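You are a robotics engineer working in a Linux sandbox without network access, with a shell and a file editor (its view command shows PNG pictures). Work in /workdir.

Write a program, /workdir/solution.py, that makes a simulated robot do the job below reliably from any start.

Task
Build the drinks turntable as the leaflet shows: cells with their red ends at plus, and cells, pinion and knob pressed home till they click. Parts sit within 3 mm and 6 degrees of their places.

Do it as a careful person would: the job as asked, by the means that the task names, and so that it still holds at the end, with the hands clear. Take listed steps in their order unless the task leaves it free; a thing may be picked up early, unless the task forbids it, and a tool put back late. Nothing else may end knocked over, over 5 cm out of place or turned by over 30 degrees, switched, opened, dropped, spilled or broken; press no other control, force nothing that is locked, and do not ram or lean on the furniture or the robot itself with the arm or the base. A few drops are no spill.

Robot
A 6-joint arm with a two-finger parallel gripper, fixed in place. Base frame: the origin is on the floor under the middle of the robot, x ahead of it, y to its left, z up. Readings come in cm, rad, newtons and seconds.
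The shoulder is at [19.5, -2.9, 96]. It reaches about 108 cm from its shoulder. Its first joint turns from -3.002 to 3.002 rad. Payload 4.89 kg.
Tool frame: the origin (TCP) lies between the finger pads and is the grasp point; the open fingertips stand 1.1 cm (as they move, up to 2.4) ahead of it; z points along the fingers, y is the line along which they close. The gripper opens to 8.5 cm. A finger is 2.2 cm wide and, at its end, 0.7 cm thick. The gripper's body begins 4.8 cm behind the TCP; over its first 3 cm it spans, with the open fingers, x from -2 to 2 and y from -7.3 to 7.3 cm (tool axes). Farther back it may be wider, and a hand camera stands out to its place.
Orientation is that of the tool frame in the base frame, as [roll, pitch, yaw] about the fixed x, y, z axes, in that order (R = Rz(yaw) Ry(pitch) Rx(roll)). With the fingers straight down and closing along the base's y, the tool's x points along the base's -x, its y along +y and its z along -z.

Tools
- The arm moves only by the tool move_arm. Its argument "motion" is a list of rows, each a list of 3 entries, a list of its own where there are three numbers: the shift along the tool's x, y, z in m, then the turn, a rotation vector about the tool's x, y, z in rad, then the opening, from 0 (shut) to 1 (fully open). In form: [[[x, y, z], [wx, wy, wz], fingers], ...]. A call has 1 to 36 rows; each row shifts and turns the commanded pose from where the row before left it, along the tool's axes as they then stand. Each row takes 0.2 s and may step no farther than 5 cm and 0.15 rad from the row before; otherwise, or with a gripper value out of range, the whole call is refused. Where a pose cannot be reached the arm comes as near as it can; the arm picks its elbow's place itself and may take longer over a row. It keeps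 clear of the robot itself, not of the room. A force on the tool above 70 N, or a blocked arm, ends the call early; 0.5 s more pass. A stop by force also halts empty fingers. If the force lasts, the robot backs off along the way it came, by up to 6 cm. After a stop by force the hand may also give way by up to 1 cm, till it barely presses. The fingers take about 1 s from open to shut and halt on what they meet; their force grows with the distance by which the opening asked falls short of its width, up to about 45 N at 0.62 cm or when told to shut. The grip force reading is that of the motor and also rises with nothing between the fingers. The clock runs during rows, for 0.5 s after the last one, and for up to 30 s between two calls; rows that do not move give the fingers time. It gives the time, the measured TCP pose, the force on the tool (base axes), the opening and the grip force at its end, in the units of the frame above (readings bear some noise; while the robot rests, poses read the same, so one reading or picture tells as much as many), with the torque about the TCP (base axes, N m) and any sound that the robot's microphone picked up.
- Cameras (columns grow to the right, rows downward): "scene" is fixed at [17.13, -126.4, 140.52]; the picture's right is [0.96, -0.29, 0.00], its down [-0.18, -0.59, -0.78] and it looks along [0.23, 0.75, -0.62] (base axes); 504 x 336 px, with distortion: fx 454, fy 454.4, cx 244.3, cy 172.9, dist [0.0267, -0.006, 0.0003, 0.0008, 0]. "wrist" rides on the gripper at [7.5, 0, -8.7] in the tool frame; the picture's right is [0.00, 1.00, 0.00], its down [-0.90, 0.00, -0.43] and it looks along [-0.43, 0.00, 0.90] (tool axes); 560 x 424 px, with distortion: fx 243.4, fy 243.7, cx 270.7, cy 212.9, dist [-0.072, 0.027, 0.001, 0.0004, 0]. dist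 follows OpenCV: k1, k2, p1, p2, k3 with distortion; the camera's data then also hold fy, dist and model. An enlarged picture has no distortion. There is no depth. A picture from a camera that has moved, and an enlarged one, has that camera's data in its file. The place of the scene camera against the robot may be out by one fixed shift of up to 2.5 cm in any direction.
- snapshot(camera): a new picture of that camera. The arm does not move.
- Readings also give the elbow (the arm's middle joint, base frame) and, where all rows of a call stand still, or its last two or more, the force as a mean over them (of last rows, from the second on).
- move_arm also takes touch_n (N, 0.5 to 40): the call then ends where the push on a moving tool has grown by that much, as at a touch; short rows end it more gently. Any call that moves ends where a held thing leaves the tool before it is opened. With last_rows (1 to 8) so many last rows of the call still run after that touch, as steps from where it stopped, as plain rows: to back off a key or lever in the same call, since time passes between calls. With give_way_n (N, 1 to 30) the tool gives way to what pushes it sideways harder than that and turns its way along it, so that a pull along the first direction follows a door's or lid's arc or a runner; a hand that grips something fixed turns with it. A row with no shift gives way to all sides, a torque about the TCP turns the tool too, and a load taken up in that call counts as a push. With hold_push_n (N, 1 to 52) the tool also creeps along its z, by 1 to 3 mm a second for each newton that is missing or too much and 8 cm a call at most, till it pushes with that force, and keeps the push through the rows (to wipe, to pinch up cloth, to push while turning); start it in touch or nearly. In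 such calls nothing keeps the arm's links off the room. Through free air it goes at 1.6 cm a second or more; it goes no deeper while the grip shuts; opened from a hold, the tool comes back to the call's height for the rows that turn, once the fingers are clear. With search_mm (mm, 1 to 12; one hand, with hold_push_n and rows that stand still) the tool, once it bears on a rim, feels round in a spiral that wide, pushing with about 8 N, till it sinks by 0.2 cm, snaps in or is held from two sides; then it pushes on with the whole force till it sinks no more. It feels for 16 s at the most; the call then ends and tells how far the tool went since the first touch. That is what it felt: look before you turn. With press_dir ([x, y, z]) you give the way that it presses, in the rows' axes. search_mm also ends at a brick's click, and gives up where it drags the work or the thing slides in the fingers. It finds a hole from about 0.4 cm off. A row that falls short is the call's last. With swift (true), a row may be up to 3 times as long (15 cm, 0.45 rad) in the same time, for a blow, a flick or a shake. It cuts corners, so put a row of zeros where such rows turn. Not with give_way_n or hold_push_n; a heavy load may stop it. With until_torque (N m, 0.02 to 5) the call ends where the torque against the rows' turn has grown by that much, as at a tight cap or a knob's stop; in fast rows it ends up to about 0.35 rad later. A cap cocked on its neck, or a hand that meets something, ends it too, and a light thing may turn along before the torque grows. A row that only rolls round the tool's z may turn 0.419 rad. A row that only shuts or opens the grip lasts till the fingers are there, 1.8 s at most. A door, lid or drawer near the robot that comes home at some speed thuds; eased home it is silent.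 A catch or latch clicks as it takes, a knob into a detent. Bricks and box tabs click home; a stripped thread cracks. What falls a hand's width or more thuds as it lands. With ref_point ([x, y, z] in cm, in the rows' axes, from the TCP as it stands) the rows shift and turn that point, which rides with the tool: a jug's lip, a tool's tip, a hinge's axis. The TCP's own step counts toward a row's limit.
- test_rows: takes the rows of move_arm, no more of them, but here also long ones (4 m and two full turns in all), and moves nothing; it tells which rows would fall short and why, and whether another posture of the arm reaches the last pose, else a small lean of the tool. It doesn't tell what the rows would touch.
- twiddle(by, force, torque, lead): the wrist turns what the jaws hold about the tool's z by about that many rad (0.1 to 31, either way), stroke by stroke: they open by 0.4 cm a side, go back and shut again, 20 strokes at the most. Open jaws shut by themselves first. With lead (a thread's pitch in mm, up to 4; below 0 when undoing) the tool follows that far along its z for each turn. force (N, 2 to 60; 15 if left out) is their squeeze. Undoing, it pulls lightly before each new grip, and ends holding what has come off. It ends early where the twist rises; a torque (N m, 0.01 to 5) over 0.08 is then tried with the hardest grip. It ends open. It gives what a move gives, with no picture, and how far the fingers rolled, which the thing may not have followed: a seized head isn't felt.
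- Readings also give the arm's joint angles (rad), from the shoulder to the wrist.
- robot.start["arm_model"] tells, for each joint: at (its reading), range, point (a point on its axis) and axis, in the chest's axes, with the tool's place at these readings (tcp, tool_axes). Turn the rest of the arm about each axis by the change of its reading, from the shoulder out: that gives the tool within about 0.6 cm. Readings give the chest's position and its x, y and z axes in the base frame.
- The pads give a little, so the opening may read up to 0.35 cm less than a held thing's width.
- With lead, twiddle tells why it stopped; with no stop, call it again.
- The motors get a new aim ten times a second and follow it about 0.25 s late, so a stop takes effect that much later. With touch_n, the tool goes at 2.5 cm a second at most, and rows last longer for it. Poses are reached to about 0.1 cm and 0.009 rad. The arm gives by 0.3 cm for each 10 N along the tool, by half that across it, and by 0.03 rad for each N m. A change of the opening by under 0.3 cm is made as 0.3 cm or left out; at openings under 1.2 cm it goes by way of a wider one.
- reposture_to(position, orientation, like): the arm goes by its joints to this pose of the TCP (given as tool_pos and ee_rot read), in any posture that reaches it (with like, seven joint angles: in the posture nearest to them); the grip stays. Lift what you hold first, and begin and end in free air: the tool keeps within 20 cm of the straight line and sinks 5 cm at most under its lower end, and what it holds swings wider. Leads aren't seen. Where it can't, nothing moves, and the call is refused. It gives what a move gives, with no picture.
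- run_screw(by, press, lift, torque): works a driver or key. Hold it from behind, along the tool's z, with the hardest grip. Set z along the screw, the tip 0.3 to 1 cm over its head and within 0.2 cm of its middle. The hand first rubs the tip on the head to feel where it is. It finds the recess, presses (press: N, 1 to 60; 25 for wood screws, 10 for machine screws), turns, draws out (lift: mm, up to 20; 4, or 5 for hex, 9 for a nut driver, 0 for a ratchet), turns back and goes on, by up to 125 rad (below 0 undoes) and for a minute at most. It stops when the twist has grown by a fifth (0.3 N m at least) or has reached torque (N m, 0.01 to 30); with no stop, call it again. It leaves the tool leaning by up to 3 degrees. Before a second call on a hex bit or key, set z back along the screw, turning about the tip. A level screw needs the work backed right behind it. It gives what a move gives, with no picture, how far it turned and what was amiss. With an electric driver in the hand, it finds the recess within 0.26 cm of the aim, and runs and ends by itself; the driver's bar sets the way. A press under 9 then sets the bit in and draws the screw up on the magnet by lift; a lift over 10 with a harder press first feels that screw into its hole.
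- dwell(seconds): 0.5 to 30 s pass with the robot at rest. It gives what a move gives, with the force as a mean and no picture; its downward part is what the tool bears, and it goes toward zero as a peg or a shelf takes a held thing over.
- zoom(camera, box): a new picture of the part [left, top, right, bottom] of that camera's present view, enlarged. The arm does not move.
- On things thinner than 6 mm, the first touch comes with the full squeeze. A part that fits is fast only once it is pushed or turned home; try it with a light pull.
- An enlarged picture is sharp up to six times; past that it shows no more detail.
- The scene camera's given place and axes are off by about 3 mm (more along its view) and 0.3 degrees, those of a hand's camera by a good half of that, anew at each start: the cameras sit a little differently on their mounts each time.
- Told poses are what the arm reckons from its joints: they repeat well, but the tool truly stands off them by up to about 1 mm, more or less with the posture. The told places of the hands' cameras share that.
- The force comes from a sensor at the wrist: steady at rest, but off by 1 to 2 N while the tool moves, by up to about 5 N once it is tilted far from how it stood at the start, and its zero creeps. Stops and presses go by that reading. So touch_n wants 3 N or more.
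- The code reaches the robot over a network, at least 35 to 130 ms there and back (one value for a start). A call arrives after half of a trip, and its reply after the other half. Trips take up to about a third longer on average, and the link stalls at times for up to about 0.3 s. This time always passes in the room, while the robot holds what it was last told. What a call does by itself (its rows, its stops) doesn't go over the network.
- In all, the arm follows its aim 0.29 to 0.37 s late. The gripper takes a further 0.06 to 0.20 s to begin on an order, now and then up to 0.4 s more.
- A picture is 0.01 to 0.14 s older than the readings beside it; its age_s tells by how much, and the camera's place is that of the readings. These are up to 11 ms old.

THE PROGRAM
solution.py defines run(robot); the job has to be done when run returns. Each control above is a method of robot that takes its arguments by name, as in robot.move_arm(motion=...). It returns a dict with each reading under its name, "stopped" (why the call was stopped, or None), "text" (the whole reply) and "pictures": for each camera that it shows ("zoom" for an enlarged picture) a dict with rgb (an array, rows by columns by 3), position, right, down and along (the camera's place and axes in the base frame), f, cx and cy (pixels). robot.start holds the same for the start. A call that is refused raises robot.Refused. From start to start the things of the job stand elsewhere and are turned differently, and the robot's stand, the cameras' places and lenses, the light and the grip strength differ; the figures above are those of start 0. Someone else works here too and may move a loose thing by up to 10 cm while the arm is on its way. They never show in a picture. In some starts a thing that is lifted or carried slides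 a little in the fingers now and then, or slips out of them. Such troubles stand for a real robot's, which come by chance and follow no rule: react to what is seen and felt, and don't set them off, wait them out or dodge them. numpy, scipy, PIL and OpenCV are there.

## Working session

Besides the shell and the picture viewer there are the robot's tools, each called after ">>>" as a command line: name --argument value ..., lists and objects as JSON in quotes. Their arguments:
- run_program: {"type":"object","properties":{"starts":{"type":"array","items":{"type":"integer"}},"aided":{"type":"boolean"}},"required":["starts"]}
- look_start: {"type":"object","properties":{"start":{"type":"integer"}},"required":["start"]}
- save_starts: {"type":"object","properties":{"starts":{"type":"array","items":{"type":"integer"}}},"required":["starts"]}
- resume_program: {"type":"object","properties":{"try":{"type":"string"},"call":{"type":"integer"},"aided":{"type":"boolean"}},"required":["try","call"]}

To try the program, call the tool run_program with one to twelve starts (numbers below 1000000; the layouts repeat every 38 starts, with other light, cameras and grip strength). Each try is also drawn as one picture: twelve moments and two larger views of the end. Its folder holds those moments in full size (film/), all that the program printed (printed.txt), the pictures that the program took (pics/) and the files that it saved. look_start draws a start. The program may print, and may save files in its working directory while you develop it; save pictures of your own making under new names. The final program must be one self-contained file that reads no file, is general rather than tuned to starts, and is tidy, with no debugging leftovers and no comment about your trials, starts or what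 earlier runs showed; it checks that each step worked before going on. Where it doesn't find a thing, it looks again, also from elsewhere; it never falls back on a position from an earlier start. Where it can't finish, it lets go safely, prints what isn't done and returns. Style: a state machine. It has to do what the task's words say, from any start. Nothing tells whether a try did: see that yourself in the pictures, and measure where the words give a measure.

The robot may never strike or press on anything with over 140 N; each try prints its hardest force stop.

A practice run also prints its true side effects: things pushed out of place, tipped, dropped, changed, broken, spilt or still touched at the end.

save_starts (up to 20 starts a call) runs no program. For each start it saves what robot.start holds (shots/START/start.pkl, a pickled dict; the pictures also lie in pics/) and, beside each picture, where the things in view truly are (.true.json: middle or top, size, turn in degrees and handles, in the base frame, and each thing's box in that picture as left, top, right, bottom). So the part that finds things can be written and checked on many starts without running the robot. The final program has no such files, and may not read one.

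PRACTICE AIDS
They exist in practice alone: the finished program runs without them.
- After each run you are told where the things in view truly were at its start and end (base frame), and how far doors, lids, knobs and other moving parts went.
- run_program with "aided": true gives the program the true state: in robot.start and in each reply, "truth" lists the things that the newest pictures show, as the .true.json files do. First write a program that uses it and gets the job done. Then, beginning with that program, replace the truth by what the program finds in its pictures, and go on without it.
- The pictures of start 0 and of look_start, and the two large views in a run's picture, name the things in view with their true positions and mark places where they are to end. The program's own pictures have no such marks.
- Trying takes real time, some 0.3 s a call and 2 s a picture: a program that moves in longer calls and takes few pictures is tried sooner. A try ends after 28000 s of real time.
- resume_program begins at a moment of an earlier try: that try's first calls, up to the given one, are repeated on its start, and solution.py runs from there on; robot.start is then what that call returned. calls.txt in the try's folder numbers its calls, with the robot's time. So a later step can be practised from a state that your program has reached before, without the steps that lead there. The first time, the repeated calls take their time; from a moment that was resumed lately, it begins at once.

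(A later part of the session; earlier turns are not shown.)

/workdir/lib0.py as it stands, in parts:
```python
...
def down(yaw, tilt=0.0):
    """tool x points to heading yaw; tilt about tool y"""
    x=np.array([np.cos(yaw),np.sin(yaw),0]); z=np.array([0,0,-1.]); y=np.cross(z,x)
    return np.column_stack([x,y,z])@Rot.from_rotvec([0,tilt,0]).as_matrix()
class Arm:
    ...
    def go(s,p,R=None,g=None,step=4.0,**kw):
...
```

View /workdir/tmp/p0.png

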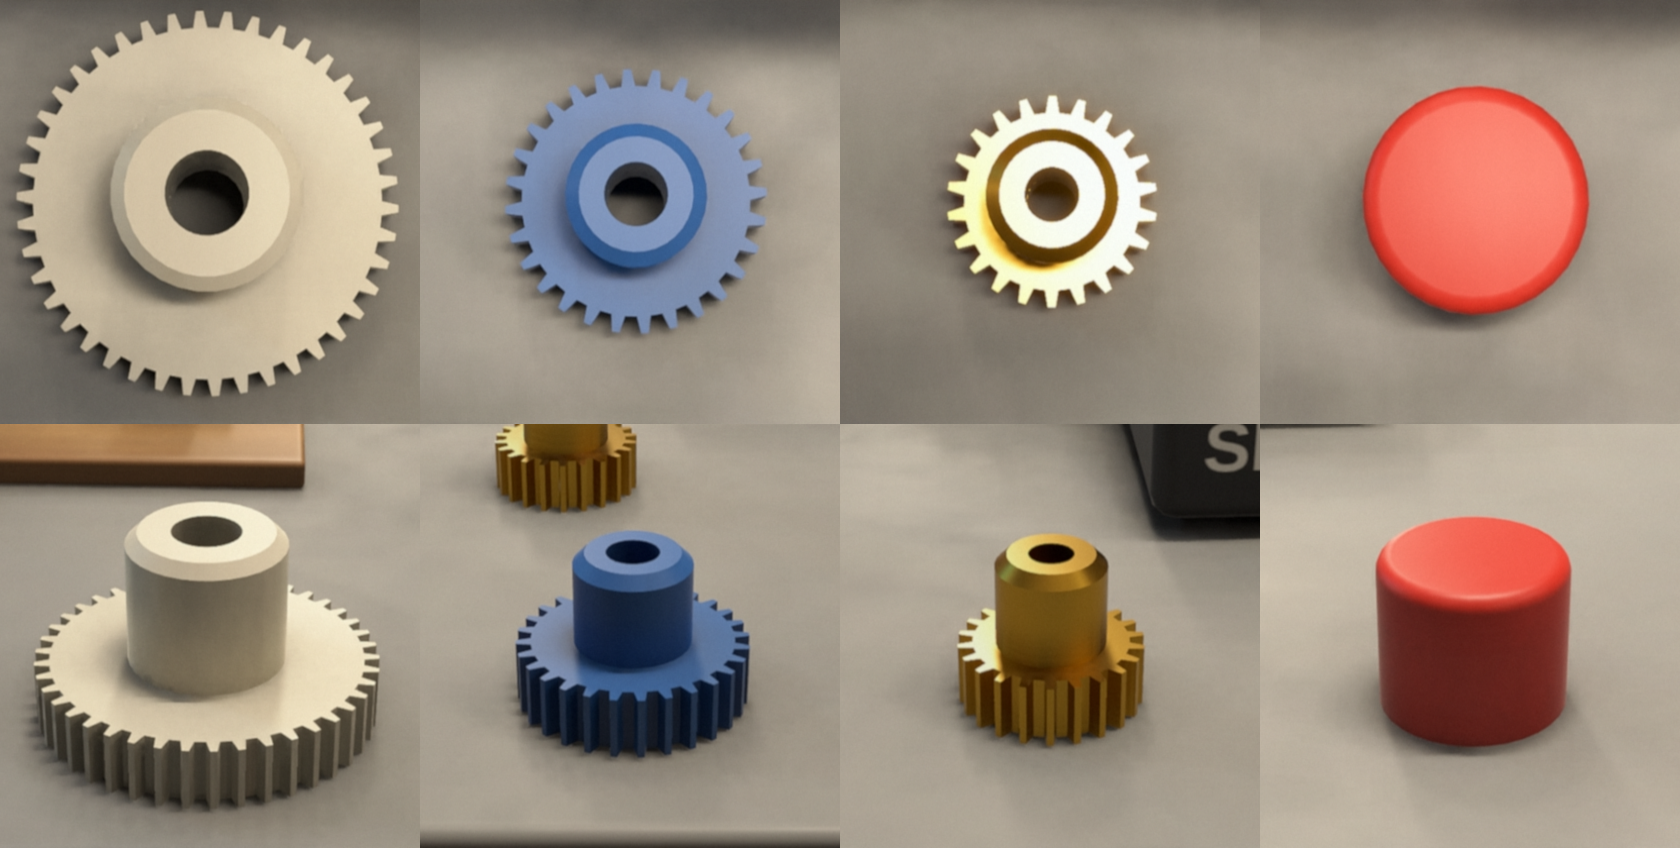

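View /workdir/tmp/p1.png

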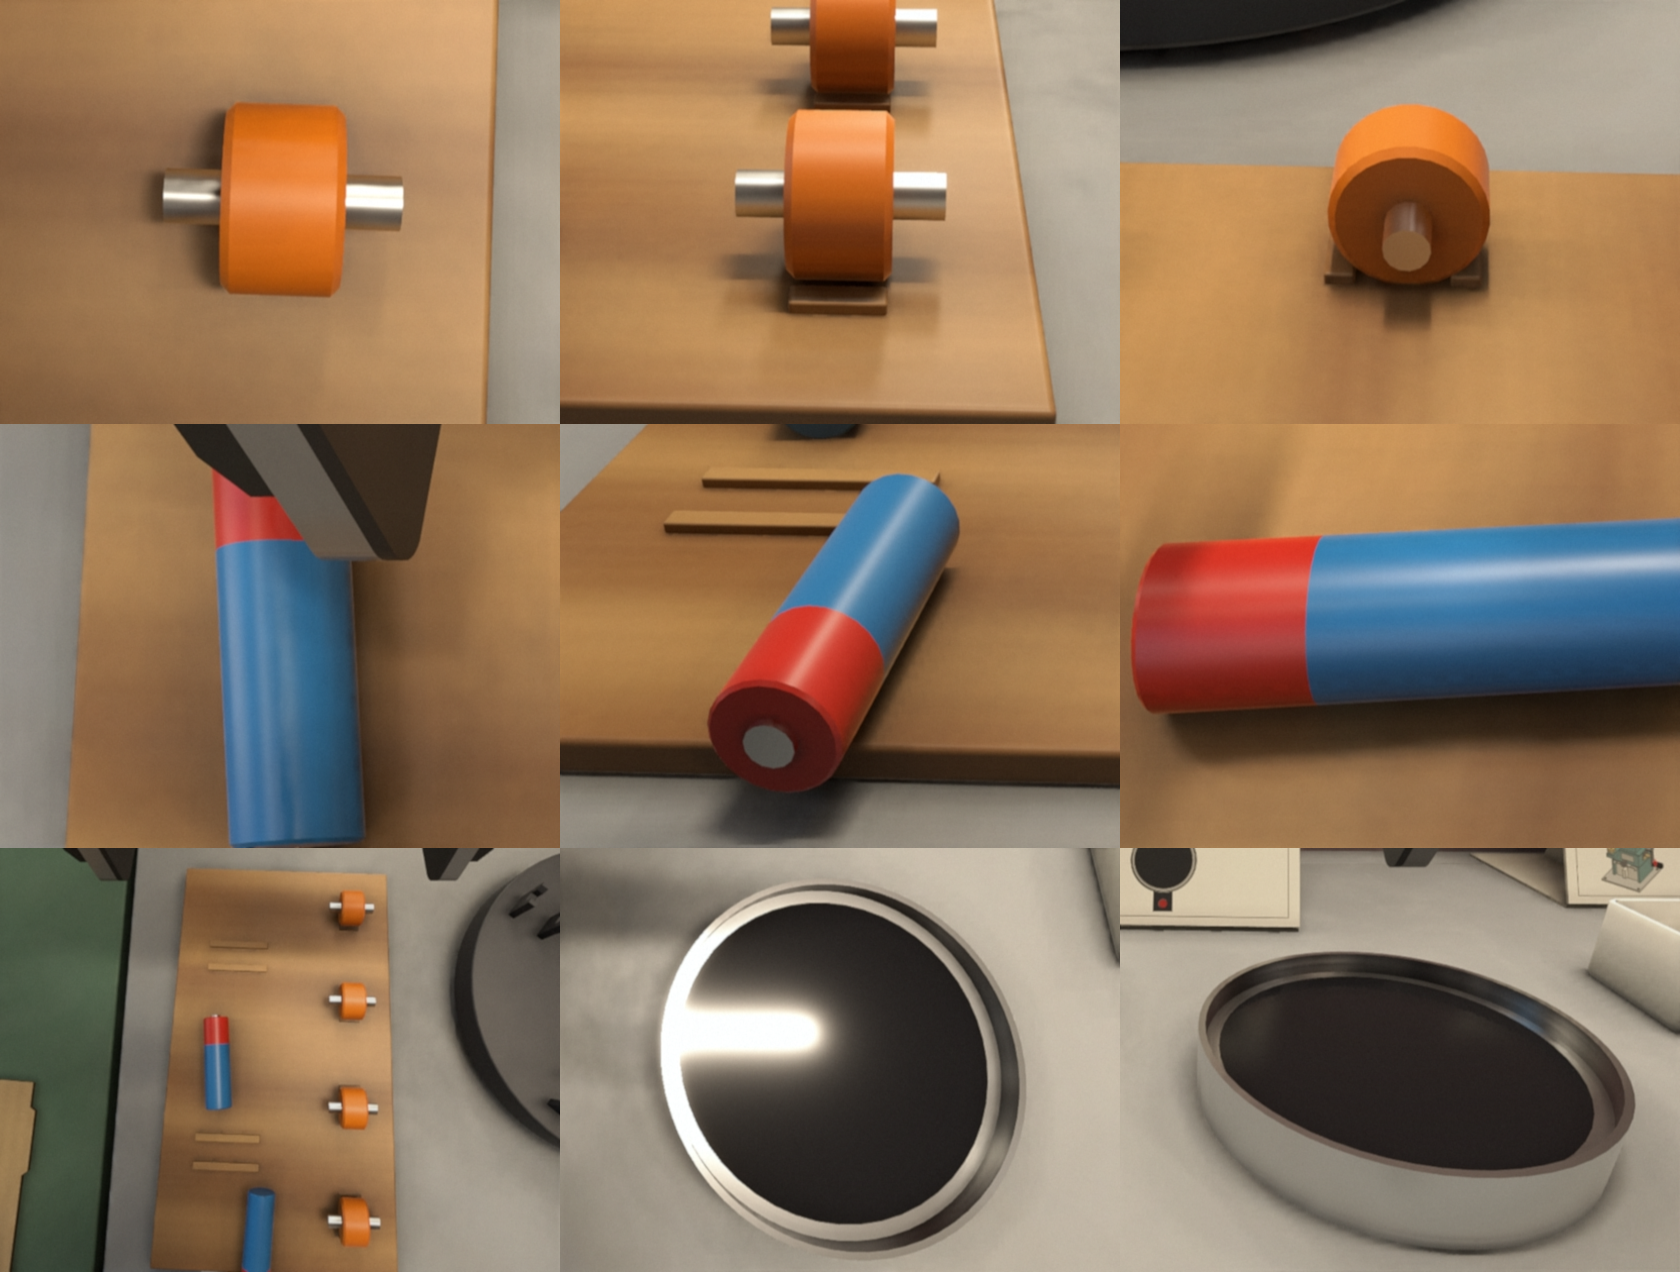

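```bash
cd /workdir; cat > tri.py <<'EOF'
import pickle,numpy as np,cv2
from scipy.optimize import least_squares
from scipy.spatial.transform import Rotation as Rot
D=pickle.load(open('runs/006_start0/base.pkl','rb'))
def bounds(c,Z,k=5.0):
    f=c['f']*k; W=int(560*k);H=int(424*k); out=np.zeros((H,W),bool)
    for z in Z:
        s=f/z['f']; M=np.array([[s,0,c['cx']*k-s*z['cx']],[0,s,c['cy']*k-s*z['cy']]])
        m=cv2.warpAffine(np.ones(z['rgb'].shape[:2],np.uint8)*255,M,(W,H))>250
        out|=cv2.erode(m.astype(np.uint8),np.ones((5,5)))>0
    ys,xs=np.nonzero(out); return xs.max()-1,ys.max()-1
Bd=[bounds(*d) for d in D]
def norm(i,u,v):
    c=D[i][0]; return np.array([(Bd[i][0]-u-c['cx']*5)/(c['f']*5),(Bd[i][1]-v-c['cy']*5)/(c['f']*5)])
P={'c':{0:(625,588),1:(619,557),2:(573,596)},'m':{0:(829,578),1:(794,570),2:(569,499)},'p':{0:(974,569),1:(917,573),2:(568,437)},
'k':{1:(677,1262),2:(1186,598)},'+f':{0:(712,238),1:(687,432),2:(250,608)},'+n':{0:(773,993),1:(771,915),2:(889,579)},
'-f':{0:(498,250),1:(519,438),2:(208,769)},'-n':{0:(525,1010),1:(515,929),2:(939,732)},
'ct-n':{0:(471,901),1:(472,766),2:(848,706)},'ct+n':{0:(814,879),1:(797,752),2:(796,503)},'ct-f':{0:(456,328),1:(487,432),2:(300,733)},'ct+f':{0:(762,310),1:(726,423),2:(340,523)},
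'cr-n_near':{0:(528,950),1:(524,831),2:(885,688)},'cr-n_far':{0:(525,830),1:(523,742),2:(785,691)},
'cr+n_near':{0:(764,935),1:(754,820),2:(845,546)},'cr+n_far':{0:(752,814),1:(740,735),2:(756,550)},
}
names=list(P)
def cam(i,x):
    c=D[i][0]; R=np.column_stack([c['right'],c['down'],c['along']]); return c['position']+R@x[:3],R@Rot.from_rotvec(x[3:6]).as_matrix()
def res(x):
    r=list(x[:3]/0.17*0.7)+list(x[3:6]/0.003*0.7)
    for j,n in enumerate(names):
        for i,uv in P[n].items():
            C,R=cam(i,x); q=R.T@(x[6+3*j:9+3*j]-C); r+=list((q[:2]/q[2]-norm(i,*uv))*1217/2)
    return np.array(r)
s=least_squares(res,np.r_[np.zeros(6),np.tile([53,-58,77.],len(names))])
print(s.x[:6],np.abs(s.fun).max())
X={n:s.x[6+3*j:9+3*j] for j,n in enumerate(names)}
o=np.mean([X[n] for n in('+f','+n','-f','-n')],0); ex=X['+f']+X['+n']-X['-f']-X['-n']; ey=X['+f']+X['-f']-X['+n']-X['-n']
ey/=np.linalg.norm(ey); ex-=ey*(ex@ey); ex/=np.linalg.norm(ex); RB=np.column_stack([ex,ey,np.cross(ex,ey)]); print(o,RB)
if __name__=='__main__':
  for n in names: print(n,np.round(RB.T@(X[n]-o),3))
def onplane(i,u,v,h):
    C,R=cam(i,s.x); d=RB.T@R@np.r_[norm(i,u,v),1]; C=RB.T@(C-o); return np.round(C+d*(h-C[2])/d[2],3)
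def tri(obs):
    A=np.zeros((3,3));b=np.zeros(3)
    for i,uv in obs.items():
        C,R=cam(i,s.x); d=RB.T@R@np.r_[norm(i,*uv),1]; d/=np.linalg.norm(d); M=np.eye(3)-np.outer(d,d); A+=M;b+=M@(RB.T@(C-o))
    return np.round(np.linalg.solve(A,b),3)
EOF
python3 tri.py
```

```text
[ 0.00240172 -0.15177221 -0.0669176   0.00404391  0.00063496  0.00307131] 1.3436342334117353
[ 53.45892452 -58.49799714  76.7540734 ] [[ 5.78317182e-02  9.98322944e-01  2.60616101e-03]
 [-9.98325930e-01  5.78338785e-02 -7.61245430e-04]
 [-9.10693178e-04 -2.55777399e-03  9.99996314e-01]]
c [-0.    -0.011  1.924]
m [ 3.462 -0.013  1.406]
p [ 5.979 -0.01   1.181]
k [ 9.0000e-03 -1.1949e+01  1.0560e+00]
+f [ 2.072e+00  6.684e+00 -1.000e-03]
+n [ 2.070e+00 -6.688e+00  1.000e-03]
-f [-2.072e+00  6.694e+00  1.000e-03]
-n [-2.07e+00 -6.69e+00 -1.00e-03]
ct-n [-2.705 -4.682  1.617]
ct+n [ 2.711 -4.696  1.631]
ct-f [-2.703  4.689  1.63 ]
ct+f [2.697 4.672 1.675]
cr-n_near [-1.877 -5.577  1.052]
cr-n_far [-1.87  -3.76   1.089]
cr+n_near [ 1.9   -5.592  1.083]
cr+n_far [ 1.897 -3.766  1.057]
```

```bash
cd /workdir; cat > tmp/t1.py <<'EOF'
import sys; sys.path.insert(0,'.')
from tri import *
print('disc',[ (np.hypot(*onplane(0,*uv,-0.1)[:2]).round(3)) for uv in [(130,640),(1123,640),(630,138),(640,1151)]])
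def crop(i,u,v,w,h,k):
    im=cv2.imread(f'tmp/b{i}.png')[v:v+h,u:u+w]; im=cv2.resize(im,None,fx=k,fy=k,interpolation=cv2.INTER_CUBIC)
    im=np.clip((im.astype(float)-20)*1.6,0,255).astype(np.uint8)
    for a in range((u+19)//20*20,u+w,20): cv2.line(im,(int((a-u+.5)*k),0),(int((a-u+.5)*k),6),(0,255,255)); cv2.putText(im,str(a),(int((a-u+.5)*k)-12,18),0,0.35,(0,255,255))
    for a in range((v+19)//20*20,v+h,20): cv2.line(im,(0,int((a-v+.5)*k)),(6,int((a-v+.5)*k)),(0,255,255)); cv2.putText(im,str(a),(8,int((a-v+.5)*k)+4),0,0.35,(0,255,255))
    return im
cv2.imwrite('tmp/c.png',np.vstack([np.hstack([crop(0,720,770,330,220,2.5),crop(1,700,670,330,220,2.5)]),np.hstack([crop(2,600,370,330,220,2.5),crop(2,200,420,330,220,2.5)])]))
EOF
python3 tmp/t1.py
```

```text
[ 0.00240172 -0.15177221 -0.0669176   0.00404391  0.00063496  0.00307131] 1.3436342334117353
[ 53.45892452 -58.49799714  76.7540734 ] [[ 5.78317182e-02  9.98322944e-01  2.60616101e-03]
 [-9.98325930e-01  5.78338785e-02 -7.61245430e-04]
 [-9.10693178e-04 -2.55777399e-03  9.99996314e-01]]
disc [np.float64(8.91), np.float64(8.958), np.float64(8.916), np.float64(8.935)]
```

View /workdir/tmp/c.png

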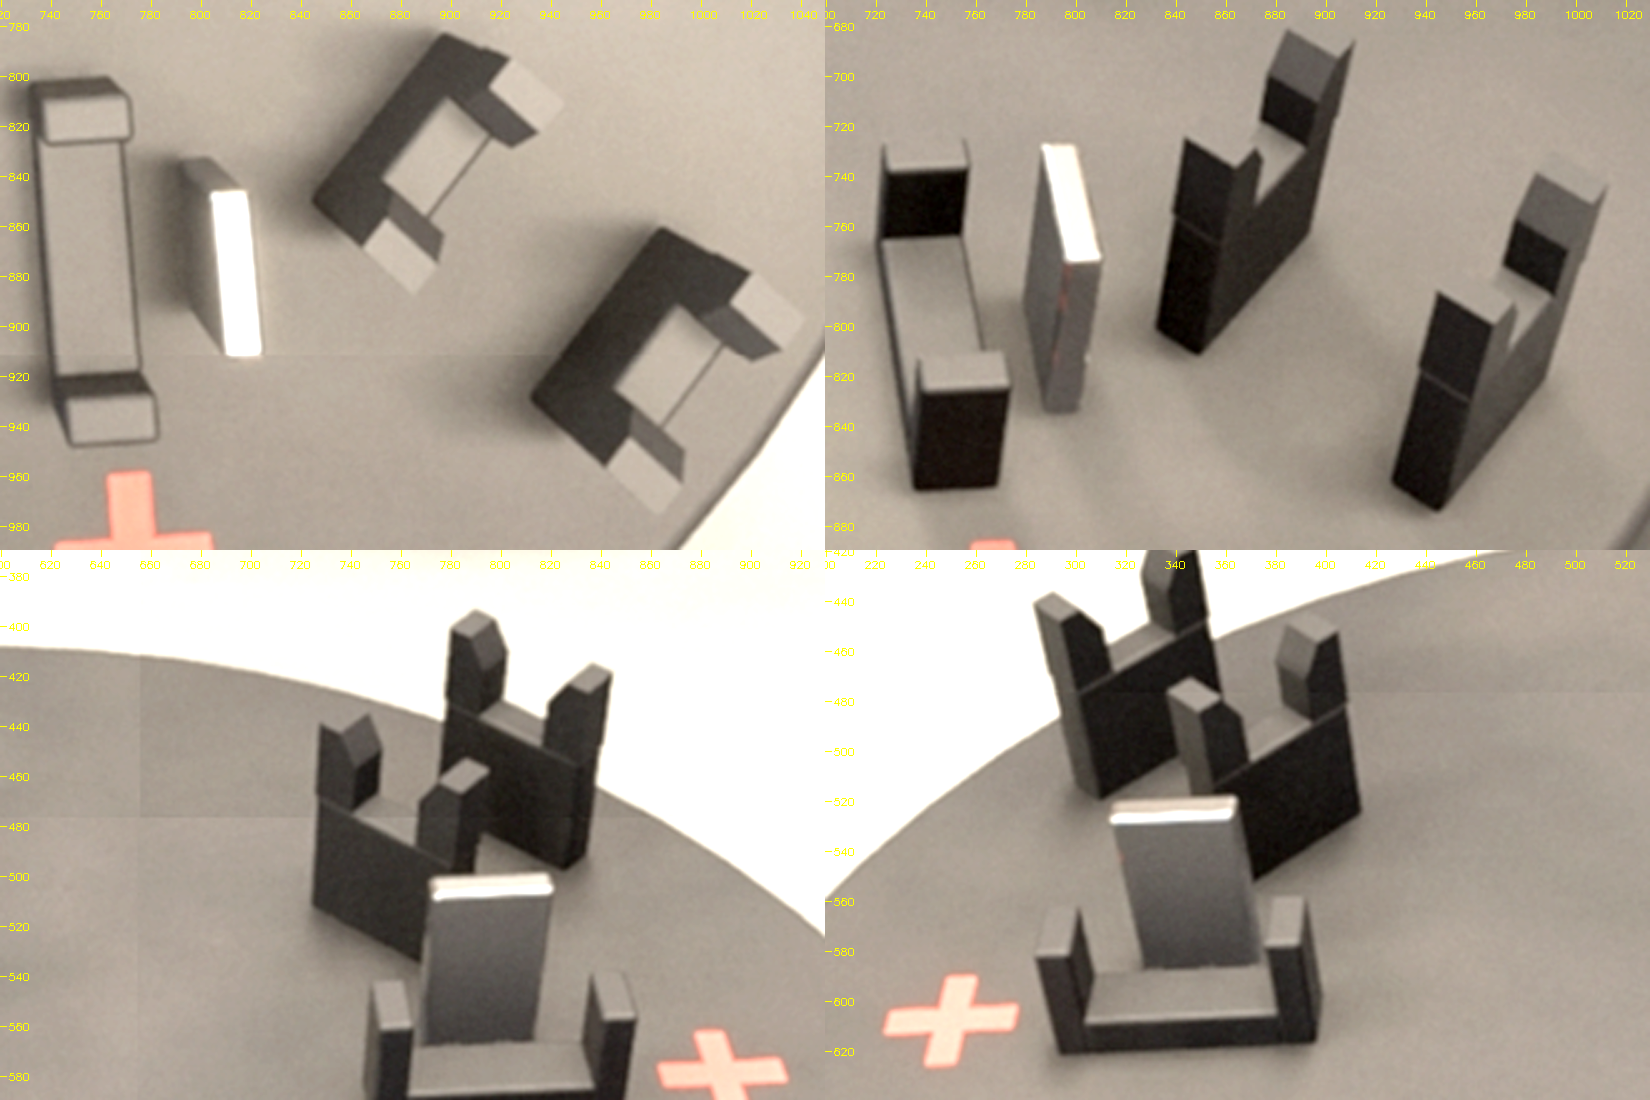

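```bash
cd /workdir; cat > tmp/t2.py <<'EOF'
import sys; sys.path.insert(0,'.')
from tri import *
v0=lambda x,y:(720+x/2.5-.5,770+y/2.5-.5)
v1=lambda x,y:(700+(x-825)/2.5-.5,670+y/2.5-.5)
def rt(p): return np.round([(p[0]-p[1])/2**.5,(p[0]+p[1])/2**.5,p[2]],3)
for q in [(445,33),(313,201),(662,226),(531,397)]: print('base0',rt(onplane(0,*v0(*q),0)))
for q in [(1157,328),(1198,354),(1311,232),(1393,482),(1439,511),(1546,378)]: print('base1',rt(onplane(1,*v1(*q),0)))
for a,b in [((448,98),(1261,120)),((491,135),(1305,146)),((678,305),(1504,262)),((723,343),(1552,293))]: print('floor',rt(tri({0:v0(*a),1:v1(*b)})))
for a,b in [((489,88),(1288,30)),((537,132),(1338,57)),((564,103),(1354,42)),((729,301),(1535,174)),((780,351),(1592,205)),((467,112),(1270,76)),((512,148),(1319,104))]: print('top',rt(tri({0:v0(*a),1:v1(*b)})))
print('cradle floor',tri({0:v0(52,375),1:v1(917,355+20)}))
for a,b in [((45,145),(888,170)),((131,140),(967,168)),((68,447),(920,390)),((157,440),(1009,387)),((66,397),(920,355)),((211,191),(1042,146)),((246,190),(1074,145)),((228,356),(1068,262)),((261,355),(1101,260))]: print('cradle/contact',tri({0:v0(*a),1:v1(*b)}))
print(onplane(1,*v1(915,489),0),onplane(1,*v1(998,486),0))
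for h in (0.2,0.25,0.3): print(h,onplane(1,*v1(880,239),h),onplane(1,*v1(963,235),h))
# marks
for uv in [(742,995),(805,991),(771,959),(776,1028),(763,960),(779,959)]: print('plus',onplane(0,*uv,0))
for uv in [(495,1004),(556,1000),(496,1020),(557,1017)]: print('minus',onplane(0,*uv,0))
for uv in [(601,590),(648,590),(607,588),(643,588)]: print('cpin',onplane(0,*uv,1.85))
for uv in [(777,600),(807,600)]: print('mpin',onplane(1,*uv,0.7))
for uv in [(901,597),(926,597)]: print('ppin',onplane(1,*uv,0.6))
for uv in [(652,1270),(702,1270)]: print('kpin',onplane(1,*uv,0.9))
for uv in [(480,1100),(476,1340),(838,1100),(882,1340)]: print('tab',onplane(1,*uv,-0.3))
o_=pickle.load(open('runs/007_start0/parts.pkl','rb'))
def ray(n,k,x,y,crop=70):
    z=o_[n][1][k]; H,W=z['rgb'].shape[:2]; u=(559-(x+crop))*W/560; v=(423-y)*H/424
    return z['position'],z['along']+z['right']*(u-z['cx'])/z['f']+z['down']*(v-z['cy'])/z['f']
def pl(n,x,y,h,k=0,crop=70):
    C,d=ray(n,k,x,y,crop); return C+d*(h-C[2])/d[2]
def dia(n,a,b,h,**k): return round(np.linalg.norm(pl(n,*a,h,**k)-pl(n,*b,h,**k)),3)
print('L tip',dia('top0',(17,203),(399,203),74.8),'root',dia('top0',(33,203),(383,203),74.8),'hub',dia('top0',(110,196),(302,196),76.3),'top',dia('top0',(123,193),(290,193),76.5),'bore',dia('top0',(164,193),(249,193),76.5))
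print('b tip',dia('top1',(85,203),(347,203),74.8),'root',dia('top1',(100,203),(332,203),74.8),'hub',dia('top1',(146,196),(287,196),75.8),'top',dia('top1',(158,193),(275,193),76.),'bore',dia('top1',(185,193),(248,193),76.))
print('p tip',dia('top2',(107,203),(317,203),74.8),'root',dia('top2',(123,203),(301,203),74.8),'hub',dia('top2',(146,196),(279,196),75.8),'top',dia('top2',(158,193),(266,193),76.),'bore',dia('top2',(185,193),(239,193),76.))
print('knob',dia('top3',(104,200),(329,200),75.8))
def hgt(n,x,y,xy,k=0,crop=70):
    C,d=ray(n,k,x,y,crop); t=(xy-C[0])/d[0]; return round((C+t*d)[2],3)
c=pl('top0',207,193,76.5); print(c,[hgt('side0',207,y-424,c[0]-r) for y,r in((524,0),(581,.95),(692,.95),(752,2.05),(809,2.05))])
c=pl('top1',216,193,76.); print(c,[hgt('side1',213,y-424,c[0]-r) for y,r in((552,0),(592,.7),(666,.7),(700,1.37),(757,1.37))])
c=pl('top2',212,194,76.); print(c,[hgt('side2',211,y-424,c[0]-r) for y,r in((553,0),(591,.65),(668,.65),(688,1.07),(746,1.07))])
K=dict(crop=0)
print('roller dia',dia('rtop',(285,105),(281,295),75.55,**K),'w',dia('rtop',(221,200),(346,200),75.9,**K),'axle',dia('rtop',(164,195),(403,203),75.7,**K),dia('rtop',(375,175),(375,229),75.55,**K))
EOF
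python3 tmp/t2.py | tail -n +6
```

```text
base0 [ 5.684 -0.728  0.   ]
base0 [7.572 0.733 0.   ]
base0 [ 7.571 -0.713  0.   ]
base1 [ 5.664 -0.711  0.   ]
base1 [ 6.003 -0.706  0.   ]
base1 [6.024 0.742 0.   ]
base1 [ 7.56  -0.715  0.   ]
base1 [ 7.905 -0.709  0.   ]
base1 [7.921 0.725 0.   ]
floor [5.665 0.333 1.303]
floor [6.016 0.341 1.295]
floor [7.546 0.332 1.324]
floor [7.904 0.342 1.294]
top [5.649 0.508 2.068]
top [6.037 0.506 2.081]
top [6.049 0.742 2.048]
top [7.533 0.514 2.048]
top [7.937 0.496 2.078]
top [5.687 0.313 1.794]
top [6.052 0.342 1.757]
cradle floor [ 1.603 -5.379  0.797]
cradle/contact [ 1.611 -3.921  1.139]
cradle/contact [ 2.17  -3.925  1.125]
cradle/contact [ 1.601 -5.74   1.133]
cradle/contact [ 2.179 -5.737  1.113]
cradle/contact [ 1.627 -5.451  1.109]
cradle/contact [ 2.602 -4.195  1.643]
cradle/contact [ 2.822 -4.201  1.645]
cradle/contact [ 2.615 -5.169  1.638]
cradle/contact [ 2.826 -5.175  1.648]
[ 1.623 -5.712  0.   ] [ 2.183 -5.722  0.   ]
0.2 [ 1.619 -3.768  0.2  ] [ 2.219 -3.768  0.2  ]
0.25 [ 1.612 -3.808  0.25 ] [ 2.21  -3.808  0.25 ]
0.3 [ 1.604 -3.848  0.3  ] [ 2.2   -3.848  0.3  ]
plus [ 1.562 -6.692  0.   ]
plus [ 2.618 -6.694  0.   ]
plus [ 2.094 -6.17   0.   ]
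plus [ 2.085 -7.223  0.   ]
plus [ 1.958 -6.178  0.   ]
plus [ 2.228 -6.178  0.   ]
minus [-2.558 -6.583  0.   ]
minus [-1.54  -6.583  0.   ]
minus [-2.549 -6.826  0.   ]
minus [-1.535 -6.841  0.   ]
cpin [-0.391 -0.016  1.85 ]
cpin [ 0.384 -0.063  1.85 ]
cpin [-0.29  0.01  1.85]
cpin [ 0.303 -0.025  1.85 ]
mpin [ 3.171 -0.112  0.7  ]
mpin [ 3.771 -0.148  0.7  ]
ppin [ 5.713 -0.074  0.6  ]
ppin [ 6.218 -0.104  0.6  ]
kpin [ -0.297 -11.968   0.9  ]
kpin [  0.315 -12.004   0.9  ]
tab [-2.568 -9.219 -0.3  ]
tab [ -2.528 -12.216  -0.3  ]
tab [ 2.629 -9.53  -0.3  ]
tab [  2.59  -12.521  -0.3  ]
L tip 4.325 root 3.963 hub 1.974 top 1.694 bore 0.862
b tip 2.937 root 2.601 hub 1.483 top 1.214 bore 0.654
p tip 2.343 root 1.986 hub 1.392 top 1.115 bore 0.558
knob 2.354
[ 32.6164264  -43.47941092  76.5       ] [np.float64(76.652), np.float64(76.377), np.float64(74.879), np.float64(74.755), np.float64(73.954)]
[ 28.14858056 -56.38364935  76.        ] [np.float64(76.069), np.float64(75.888), np.float64(74.874), np.float64(74.805), np.float64(73.997)]
[ 34.8152817  -55.23838607  76.        ] [np.float64(76.067), np.float64(75.891), np.float64(74.836), np.float64(74.81), np.float64(73.981)]
roller dia 2.064 w 1.341 axle 2.599 0.586
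```

```bash
cd /workdir; cat lib0.py > solution.py; cat >> solution.py <<'EOF'
def run(robot):
    a=Arm(robot)
    a.go([40,-58.7,105],down(np.pi))
    r=a.go([36,-70,82],down(np.pi))
    def show(t,r): print(t,r['time_s'],r['tool_pos'],r['ee_rot'],r['contact_force'],r['opening'],r['grip_force'],r['stopped'])
    show('arr',r)
    for i in range(2): show('zero',robot.move_arm(motion=[[[0,0,0],[0,0,0],1]]))
    for i in range(6): show('+.02x',robot.move_arm(motion=[[[0.0002,0,0],[0,0,0],1]]))
    for i in range(6): show('-.02x',robot.move_arm(motion=[[[-0.0002,0,0],[0,0,0],1]]))
    for i in range(4): show('+.05y',robot.move_arm(motion=[[[0,0.0005,0],[0,0,0],1]]))
    for i in range(4): show('-.05y',robot.move_arm(motion=[[[0,-0.0005,0],[0,0,0],1]]))
    for w in (8.5,5,3.5,2.4,1.4,0.5,0):
        g=w/8.5
        a.go([36,-70,78],g=g); r=robot.move_arm(motion=[[[0,0,0],[0,0,0],g]]*2); show(f'w{w}',r)
        r=a.go([36,-70,74.5],step=0.15,touch_n=4); show('touch',r)
        if w==5: print(r['text'])
        r=robot.move_arm(motion=[[[0,0,0],[0,0,0],g]]*2); show('rest',r)
        if w in(5,0):
            for i in range(3):
                r=a.go(a.p-[0,0,0.1]); show(' push',r)
    r=a.go([36,-70,82]); show('up',r)
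    print(robot.test_rows(motion=[[[-0.3,-0.2,0],[0,0,0],1]])['text'])
EOF
```

```text
(no output)
```

>>> run_program --starts '[0]' --aided true

```text
start 0: the program ran to its end; ended at 84 s after 60 calls; force stops 0; side effects: none; picture: runs/008_start0/film.png
truly, at the start (base frame, cm): turntable base middle [50.9, -58.7, 76.4], turned -87.0 degrees; large gear middle [32.5, -43.5, 75.2], turned -51.0 degrees; blue gear middle [28.0, -56.3, 75.0], turned -25.0 degrees; orange roller middle [42.3, -42.7, 75.5], turned 178.0 degrees; orange roller middle [47.8, -42.9, 75.5], turned -2.0 degrees; orange roller middle [53.5, -43.2, 75.5], turned 178.0 degrees; orange roller middle [59.1, -43.4, 75.5], turned 178.0 degrees; turntable platter middle [47.1, -83.2, 75.6], turned 177.0 degrees; brass pinion middle [34.7, -55.2, 75.0], turned -37.0 degrees; speed knob middle [30.2, -63.3, 75.0], turned 110.0 degrees; battery cell middle [41.1, -37.8, 75.2], turned 175.0 degrees; battery cell middle [50.3, -35.5, 75.2], turned 4.0 degrees
truly, at the end (base frame, cm): turntable base middle [50.9, -58.7, 76.4], turned -87.0 degrees; large gear middle [32.5, -43.5, 75.2], turned -51.0 degrees; blue gear middle [28.0, -56.3, 75.0], turned -25.0 degrees; orange roller middle [47.8, -42.9, 75.5], turned -2.0 degrees; orange roller middle [53.5, -43.2, 75.5], turned 178.0 degrees; orange roller middle [59.1, -43.4, 75.5], turned 178.0 degrees; turntable platter middle [47.1, -83.2, 75.6], turned 177.0 degrees; brass pinion middle [34.7, -55.2, 75.0], turned -37.0 degrees; speed knob middle [30.2, -63.3, 75.0], turned 110.0 degrees; battery cell middle [41.1, -37.8, 75.2], turned 175.0 degrees; parts board middle [50.8, -39.0, 74.3], turned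 -92.0 degrees; snow drawer middle [55.0, -105.5, 76.6], turned -90.0 degrees; leaflet middle [77.2, -62.1, 87.3], turned -91.0 degrees
6.7] 5.04 1.0 None
w3.5 46.7 [35.98, -69.97, 78.01] [3.141, 0.0, -3.14] [-0.1, -0.1, 0.0] 3.53 0.0 None
touch 50.0 [35.98, -69.93, 76.3] [3.141, 0.0, -3.14] [-0.2, 0.0, 0.8] 3.53 0.1 stopped in row 14: the force on the tool changed by as much as was asked; the commanded pose now lies on the row's line, as far along as the tool got
rest 51.1 [35.99, -69.93, 76.3] [3.141, 0.0, -3.14] [0.0, -0.3, 0.5] 3.53 0.1 None
w2.4 53.8 [36.05, -70.1, 77.93] [3.141, 0.0, -3.14] [0.1, -0.3, -0.7] 2.44 0.0 None
touch 57.0 [36.07, -70.09, 76.38] [3.141, 0.0, -3.14] [-0.3, -0.4, 0.9] 2.44 0.1 stopped in row 13: the force on the tool changed by as much as was asked; the commanded pose now lies on the row's line, as far along as the tool got
rest 58.2 [36.07, -70.09, 76.38] [3.141, 0.0, -3.14] [-0.3, -0.1, 0.8] 2.44 0.0 None
w1.4 60.9 [35.95, -69.96, 77.95] [3.141, 0.0, -3.14] [-0.1, 0.2, -0.3] 1.43 0.1 None
touch 64.1 [35.96, -69.97, 76.44] [3.141, 0.0, -3.14] [-0.2, 0.1, 1.2] 1.43 0.2 stopped in row 13: the force on the tool changed by as much as was asked; the commanded pose now lies on the row's line, as far along as the tool got
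rest 65.2 [35.96, -69.97, 76.44] [3.141, 0.0, -3.14] [-0.1, 0.3, 1.1] 1.43 0.0 None
w0.5 67.9 [35.98, -69.98, 77.96] [3.141, 0.0, -3.14] [0.2, 0.0, -0.2] 0.48 0.0 None
touch 71.2 [35.97, -69.98, 76.43] [3.141, 0.0, -3.14] [0.1, 0.0, 0.7] 0.48 0.1 stopped in row 13: the force on the tool changed by as much as was asked; the commanded pose now lies on the row's line, as far along as the tool got
rest 72.3 [35.97, -69.98, 76.43] [3.141, 0.0, -3.14] [-0.1, 0.3, 0.2] 0.48 0.0 None
w0 75.0 [36.05, -69.99, 77.97] [3.141, 0.0, -3.14] [0.1, 0.0, -0.1] 0.0 36.1 None
touch 78.4 [36.07, -69.98, 76.39] [3.141, 0.0, -3.14] [-0.2, 0.1, 0.1] 0.0 36.4 stopped in row 14: the force on the tool changed by as much as was asked; the commanded pose now lies on the row's line, as far along as the tool got
rest 79.5 [36.07, -69.98, 76.39] [3.141, 0.0, -3.14] [-0.2, 0.1, 0.0] 0.0 36.4 None
 push 80.4 [36.07, -69.98, 76.39] [3.141, 0.0, -3.14] [-0.2, 0.6, 2.5] 0.0 35.7 None
 push 81.4 [36.07, -69.98, 76.39] [3.141, 0.0, -3.14] [-0.5, 1.2, 4.6] 0.0 35.8 None
 push 82.3 [36.07, -69.98, 76.39] [3.141, 0.0, -3.14] [-0.4, 1.6, 6.7] 0.0 36.5 None
up 83.5 [35.96, -69.99, 81.96] [3.141, 0.0, -3.14] [0.1, 0.4, -0.8] 0.0 36.2 None
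would fall short: row 1 (row 1: joint 3 at its end (1 is at the shoulder); short by 17.7 cm and 0.0 rad; no clear posture reaches the last pose from here)
```

```bash
cd /workdir; head -48 runs/008_start0/printed.txt | cut -c1-130
```

```text
arr 4.7 [36.0, -69.96, 81.92] [3.14, 0.0, -3.14] [0.2, -0.2, 0.6] 8.51 0.0 None
zero 5.6 [36.0, -69.95, 81.95] [3.141, 0.0, -3.14] [0.3, 0.0, 0.4] 8.51 0.0 None
zero 6.5 [36.0, -69.95, 81.95] [3.141, 0.0, -3.14] [0.0, -0.1, 0.6] 8.51 0.1 None
+.02x 7.5 [36.0, -69.95, 81.95] [3.141, 0.0, -3.14] [0.4, 0.0, 0.7] 8.51 0.0 None
+.02x 8.4 [36.0, -69.95, 81.95] [3.141, 0.0, -3.14] [0.2, 0.0, 0.6] 8.51 0.0 None
+.02x 9.3 [36.0, -69.95, 81.95] [3.141, 0.0, -3.14] [0.6, -0.2, 0.8] 8.51 0.2 None
+.02x 10.3 [35.88, -70.01, 81.95] [3.141, 0.0, -3.14] [0.3, -0.2, 0.0] 8.51 0.0 None
+.02x 11.2 [35.91, -70.0, 81.96] [3.141, 0.0, -3.14] [0.4, 0.0, 0.3] 8.51 0.1 None
+.02x 12.1 [35.91, -70.0, 81.96] [3.141, 0.0, -3.14] [0.1, 0.1, 0.4] 8.51 0.1 None
-.02x 13.1 [35.91, -70.0, 81.96] [3.141, 0.0, -3.14] [0.4, 0.1, 0.4] 8.51 0.0 None
-.02x 14.1 [35.91, -70.0, 81.96] [3.141, 0.0, -3.14] [0.2, 0.0, 0.5] 8.51 0.1 None
-.02x 15.0 [35.91, -70.0, 81.96] [3.141, 0.0, -3.14] [0.3, 0.1, 0.3] 8.51 0.0 None
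-.02x 16.0 [35.91, -70.0, 81.96] [3.141, 0.0, -3.14] [0.0, 0.2, 0.1] 8.51 0.1 None
-.02x 16.9 [36.02, -70.02, 81.95] [3.141, 0.0, -3.14] [0.3, 0.1, 0.3] 8.51 0.1 None
-.02x 17.9 [36.01, -70.02, 81.96] [3.141, 0.0, -3.14] [0.2, -0.2, 0.2] 8.51 0.1 None
+.05y 18.8 [36.02, -69.92, 81.96] [3.141, 0.0, -3.14] [0.3, -0.2, 0.6] 8.51 0.0 None
+.05y 19.7 [36.01, -69.92, 81.96] [3.141, 0.0, -3.14] [0.2, 0.0, 0.2] 8.51 0.1 None
+.05y 20.6 [35.96, -69.81, 81.99] [3.141, 0.0, -3.14] [0.5, 0.1, -0.1] 8.51 0.0 None
+.05y 21.6 [35.97, -69.8, 81.97] [3.141, 0.0, -3.14] [0.5, 0.1, -0.2] 8.51 0.0 None
-.05y 22.5 [35.97, -69.8, 81.98] [3.141, 0.0, -3.14] [0.6, 0.2, -0.1] 8.51 0.1 None
-.05y 23.4 [35.97, -69.8, 81.98] [3.141, 0.0, -3.14] [0.4, 0.2, -0.3] 8.51 0.0 None
-.05y 24.4 [35.94, -69.92, 81.95] [3.141, 0.0, -3.14] [0.4, -0.1, -0.1] 8.51 0.1 None
-.05y 25.3 [35.95, -69.92, 81.96] [3.141, 0.0, -3.14] [0.2, 0.1, -0.4] 8.51 0.0 None
w8.5 27.4 [36.01, -70.01, 77.96] [3.141, 0.0, -3.14] [0.0, 0.1, 0.3] 8.51 0.1 None
touch 32.5 [36.01, -70.0, 75.08] [3.141, 0.0, -3.14] [0.1, -0.3, 0.6] 8.51 0.7 stopped in row 23: the force on the tool changed by
rest 33.6 [36.01, -70.0, 75.08] [3.141, 0.0, -3.14] [0.0, 0.0, 0.7] 8.51 0.4 None
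w5 36.3 [36.02, -70.01, 77.99] [3.141, 0.0, -3.14] [0.6, 0.3, 0.0] 5.04 0.1 None
touch 40.1 [35.97, -70.0, 76.09] [3.141, 0.0, -3.14] [0.0, -0.2, 0.7] 5.04 0.5 stopped in row 16: the force on the tool changed by
time_s: 40.1
tool_pos: [35.97, -70.0, 76.09]
ee_rot: [3.141, 0.0, -3.14]
contact_force: [0.0, -0.2, 0.7]
wrist_torque: [-0.01, -0.01, -0.01]
opening: 5.04
grip_force: 0.5
joint angles: [-1.342, 0.887, 0.0, 1.299, 2.185, 1.571, -1.344]
elbow: [14.11, -31.91, 122.89]
joints allow a turn about the tool's z of: [4.363, -1.571]
chest position: [-0.01, -0.01, 96.01]
chest axes: [[1.0, 0.0, 0.0], [0.0, 1.0, 0.0], [0.0, 0.0, 1.0]]
stopped in row 16: the force on the tool changed by as much as was asked; the commanded pose now lies on the row's line, as far al
rest 41.2 [35.97, -70.0, 76.09] [3.141, 0.0, -3.14] [0.0, -0.3, 0.2] 5.04 0.1 None
 push 42.1 [35.97, -70.01, 76.09] [3.141, 0.0, -3.14] [-0.2, 0.0, 2.8] 5.04 0.3 None
 push 43.0 [35.97, -70.01, 76.09] [3.141, 0.0, -3.14] [-0.5, 0.7, 4.8] 5.04 0.2 None
 push 44.0 [35.97, -70.02, 76.08] [3.141, 0.0, -3.14] [-0.6, 1.1, 6.7] 5.04 1.0 None
w3.5 46.7 [35.98, -69.97, 78.01] [3.141, 0.0, -3.14] [-0.1, -0.1, 0.0] 3.53 0.0 None
touch 50.0 [35.98, -69.93, 76.3] [3.141, 0.0, -3.14] [-0.2, 0.0, 0.8] 3.53 0.1 stopped in row 14: the force on the tool changed by
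rest 51.1 [35.99, -69.93, 76.3] [3.141, 0.0, -3.14] [0.0, -0.3, 0.5] 3.53 0.1 None
```

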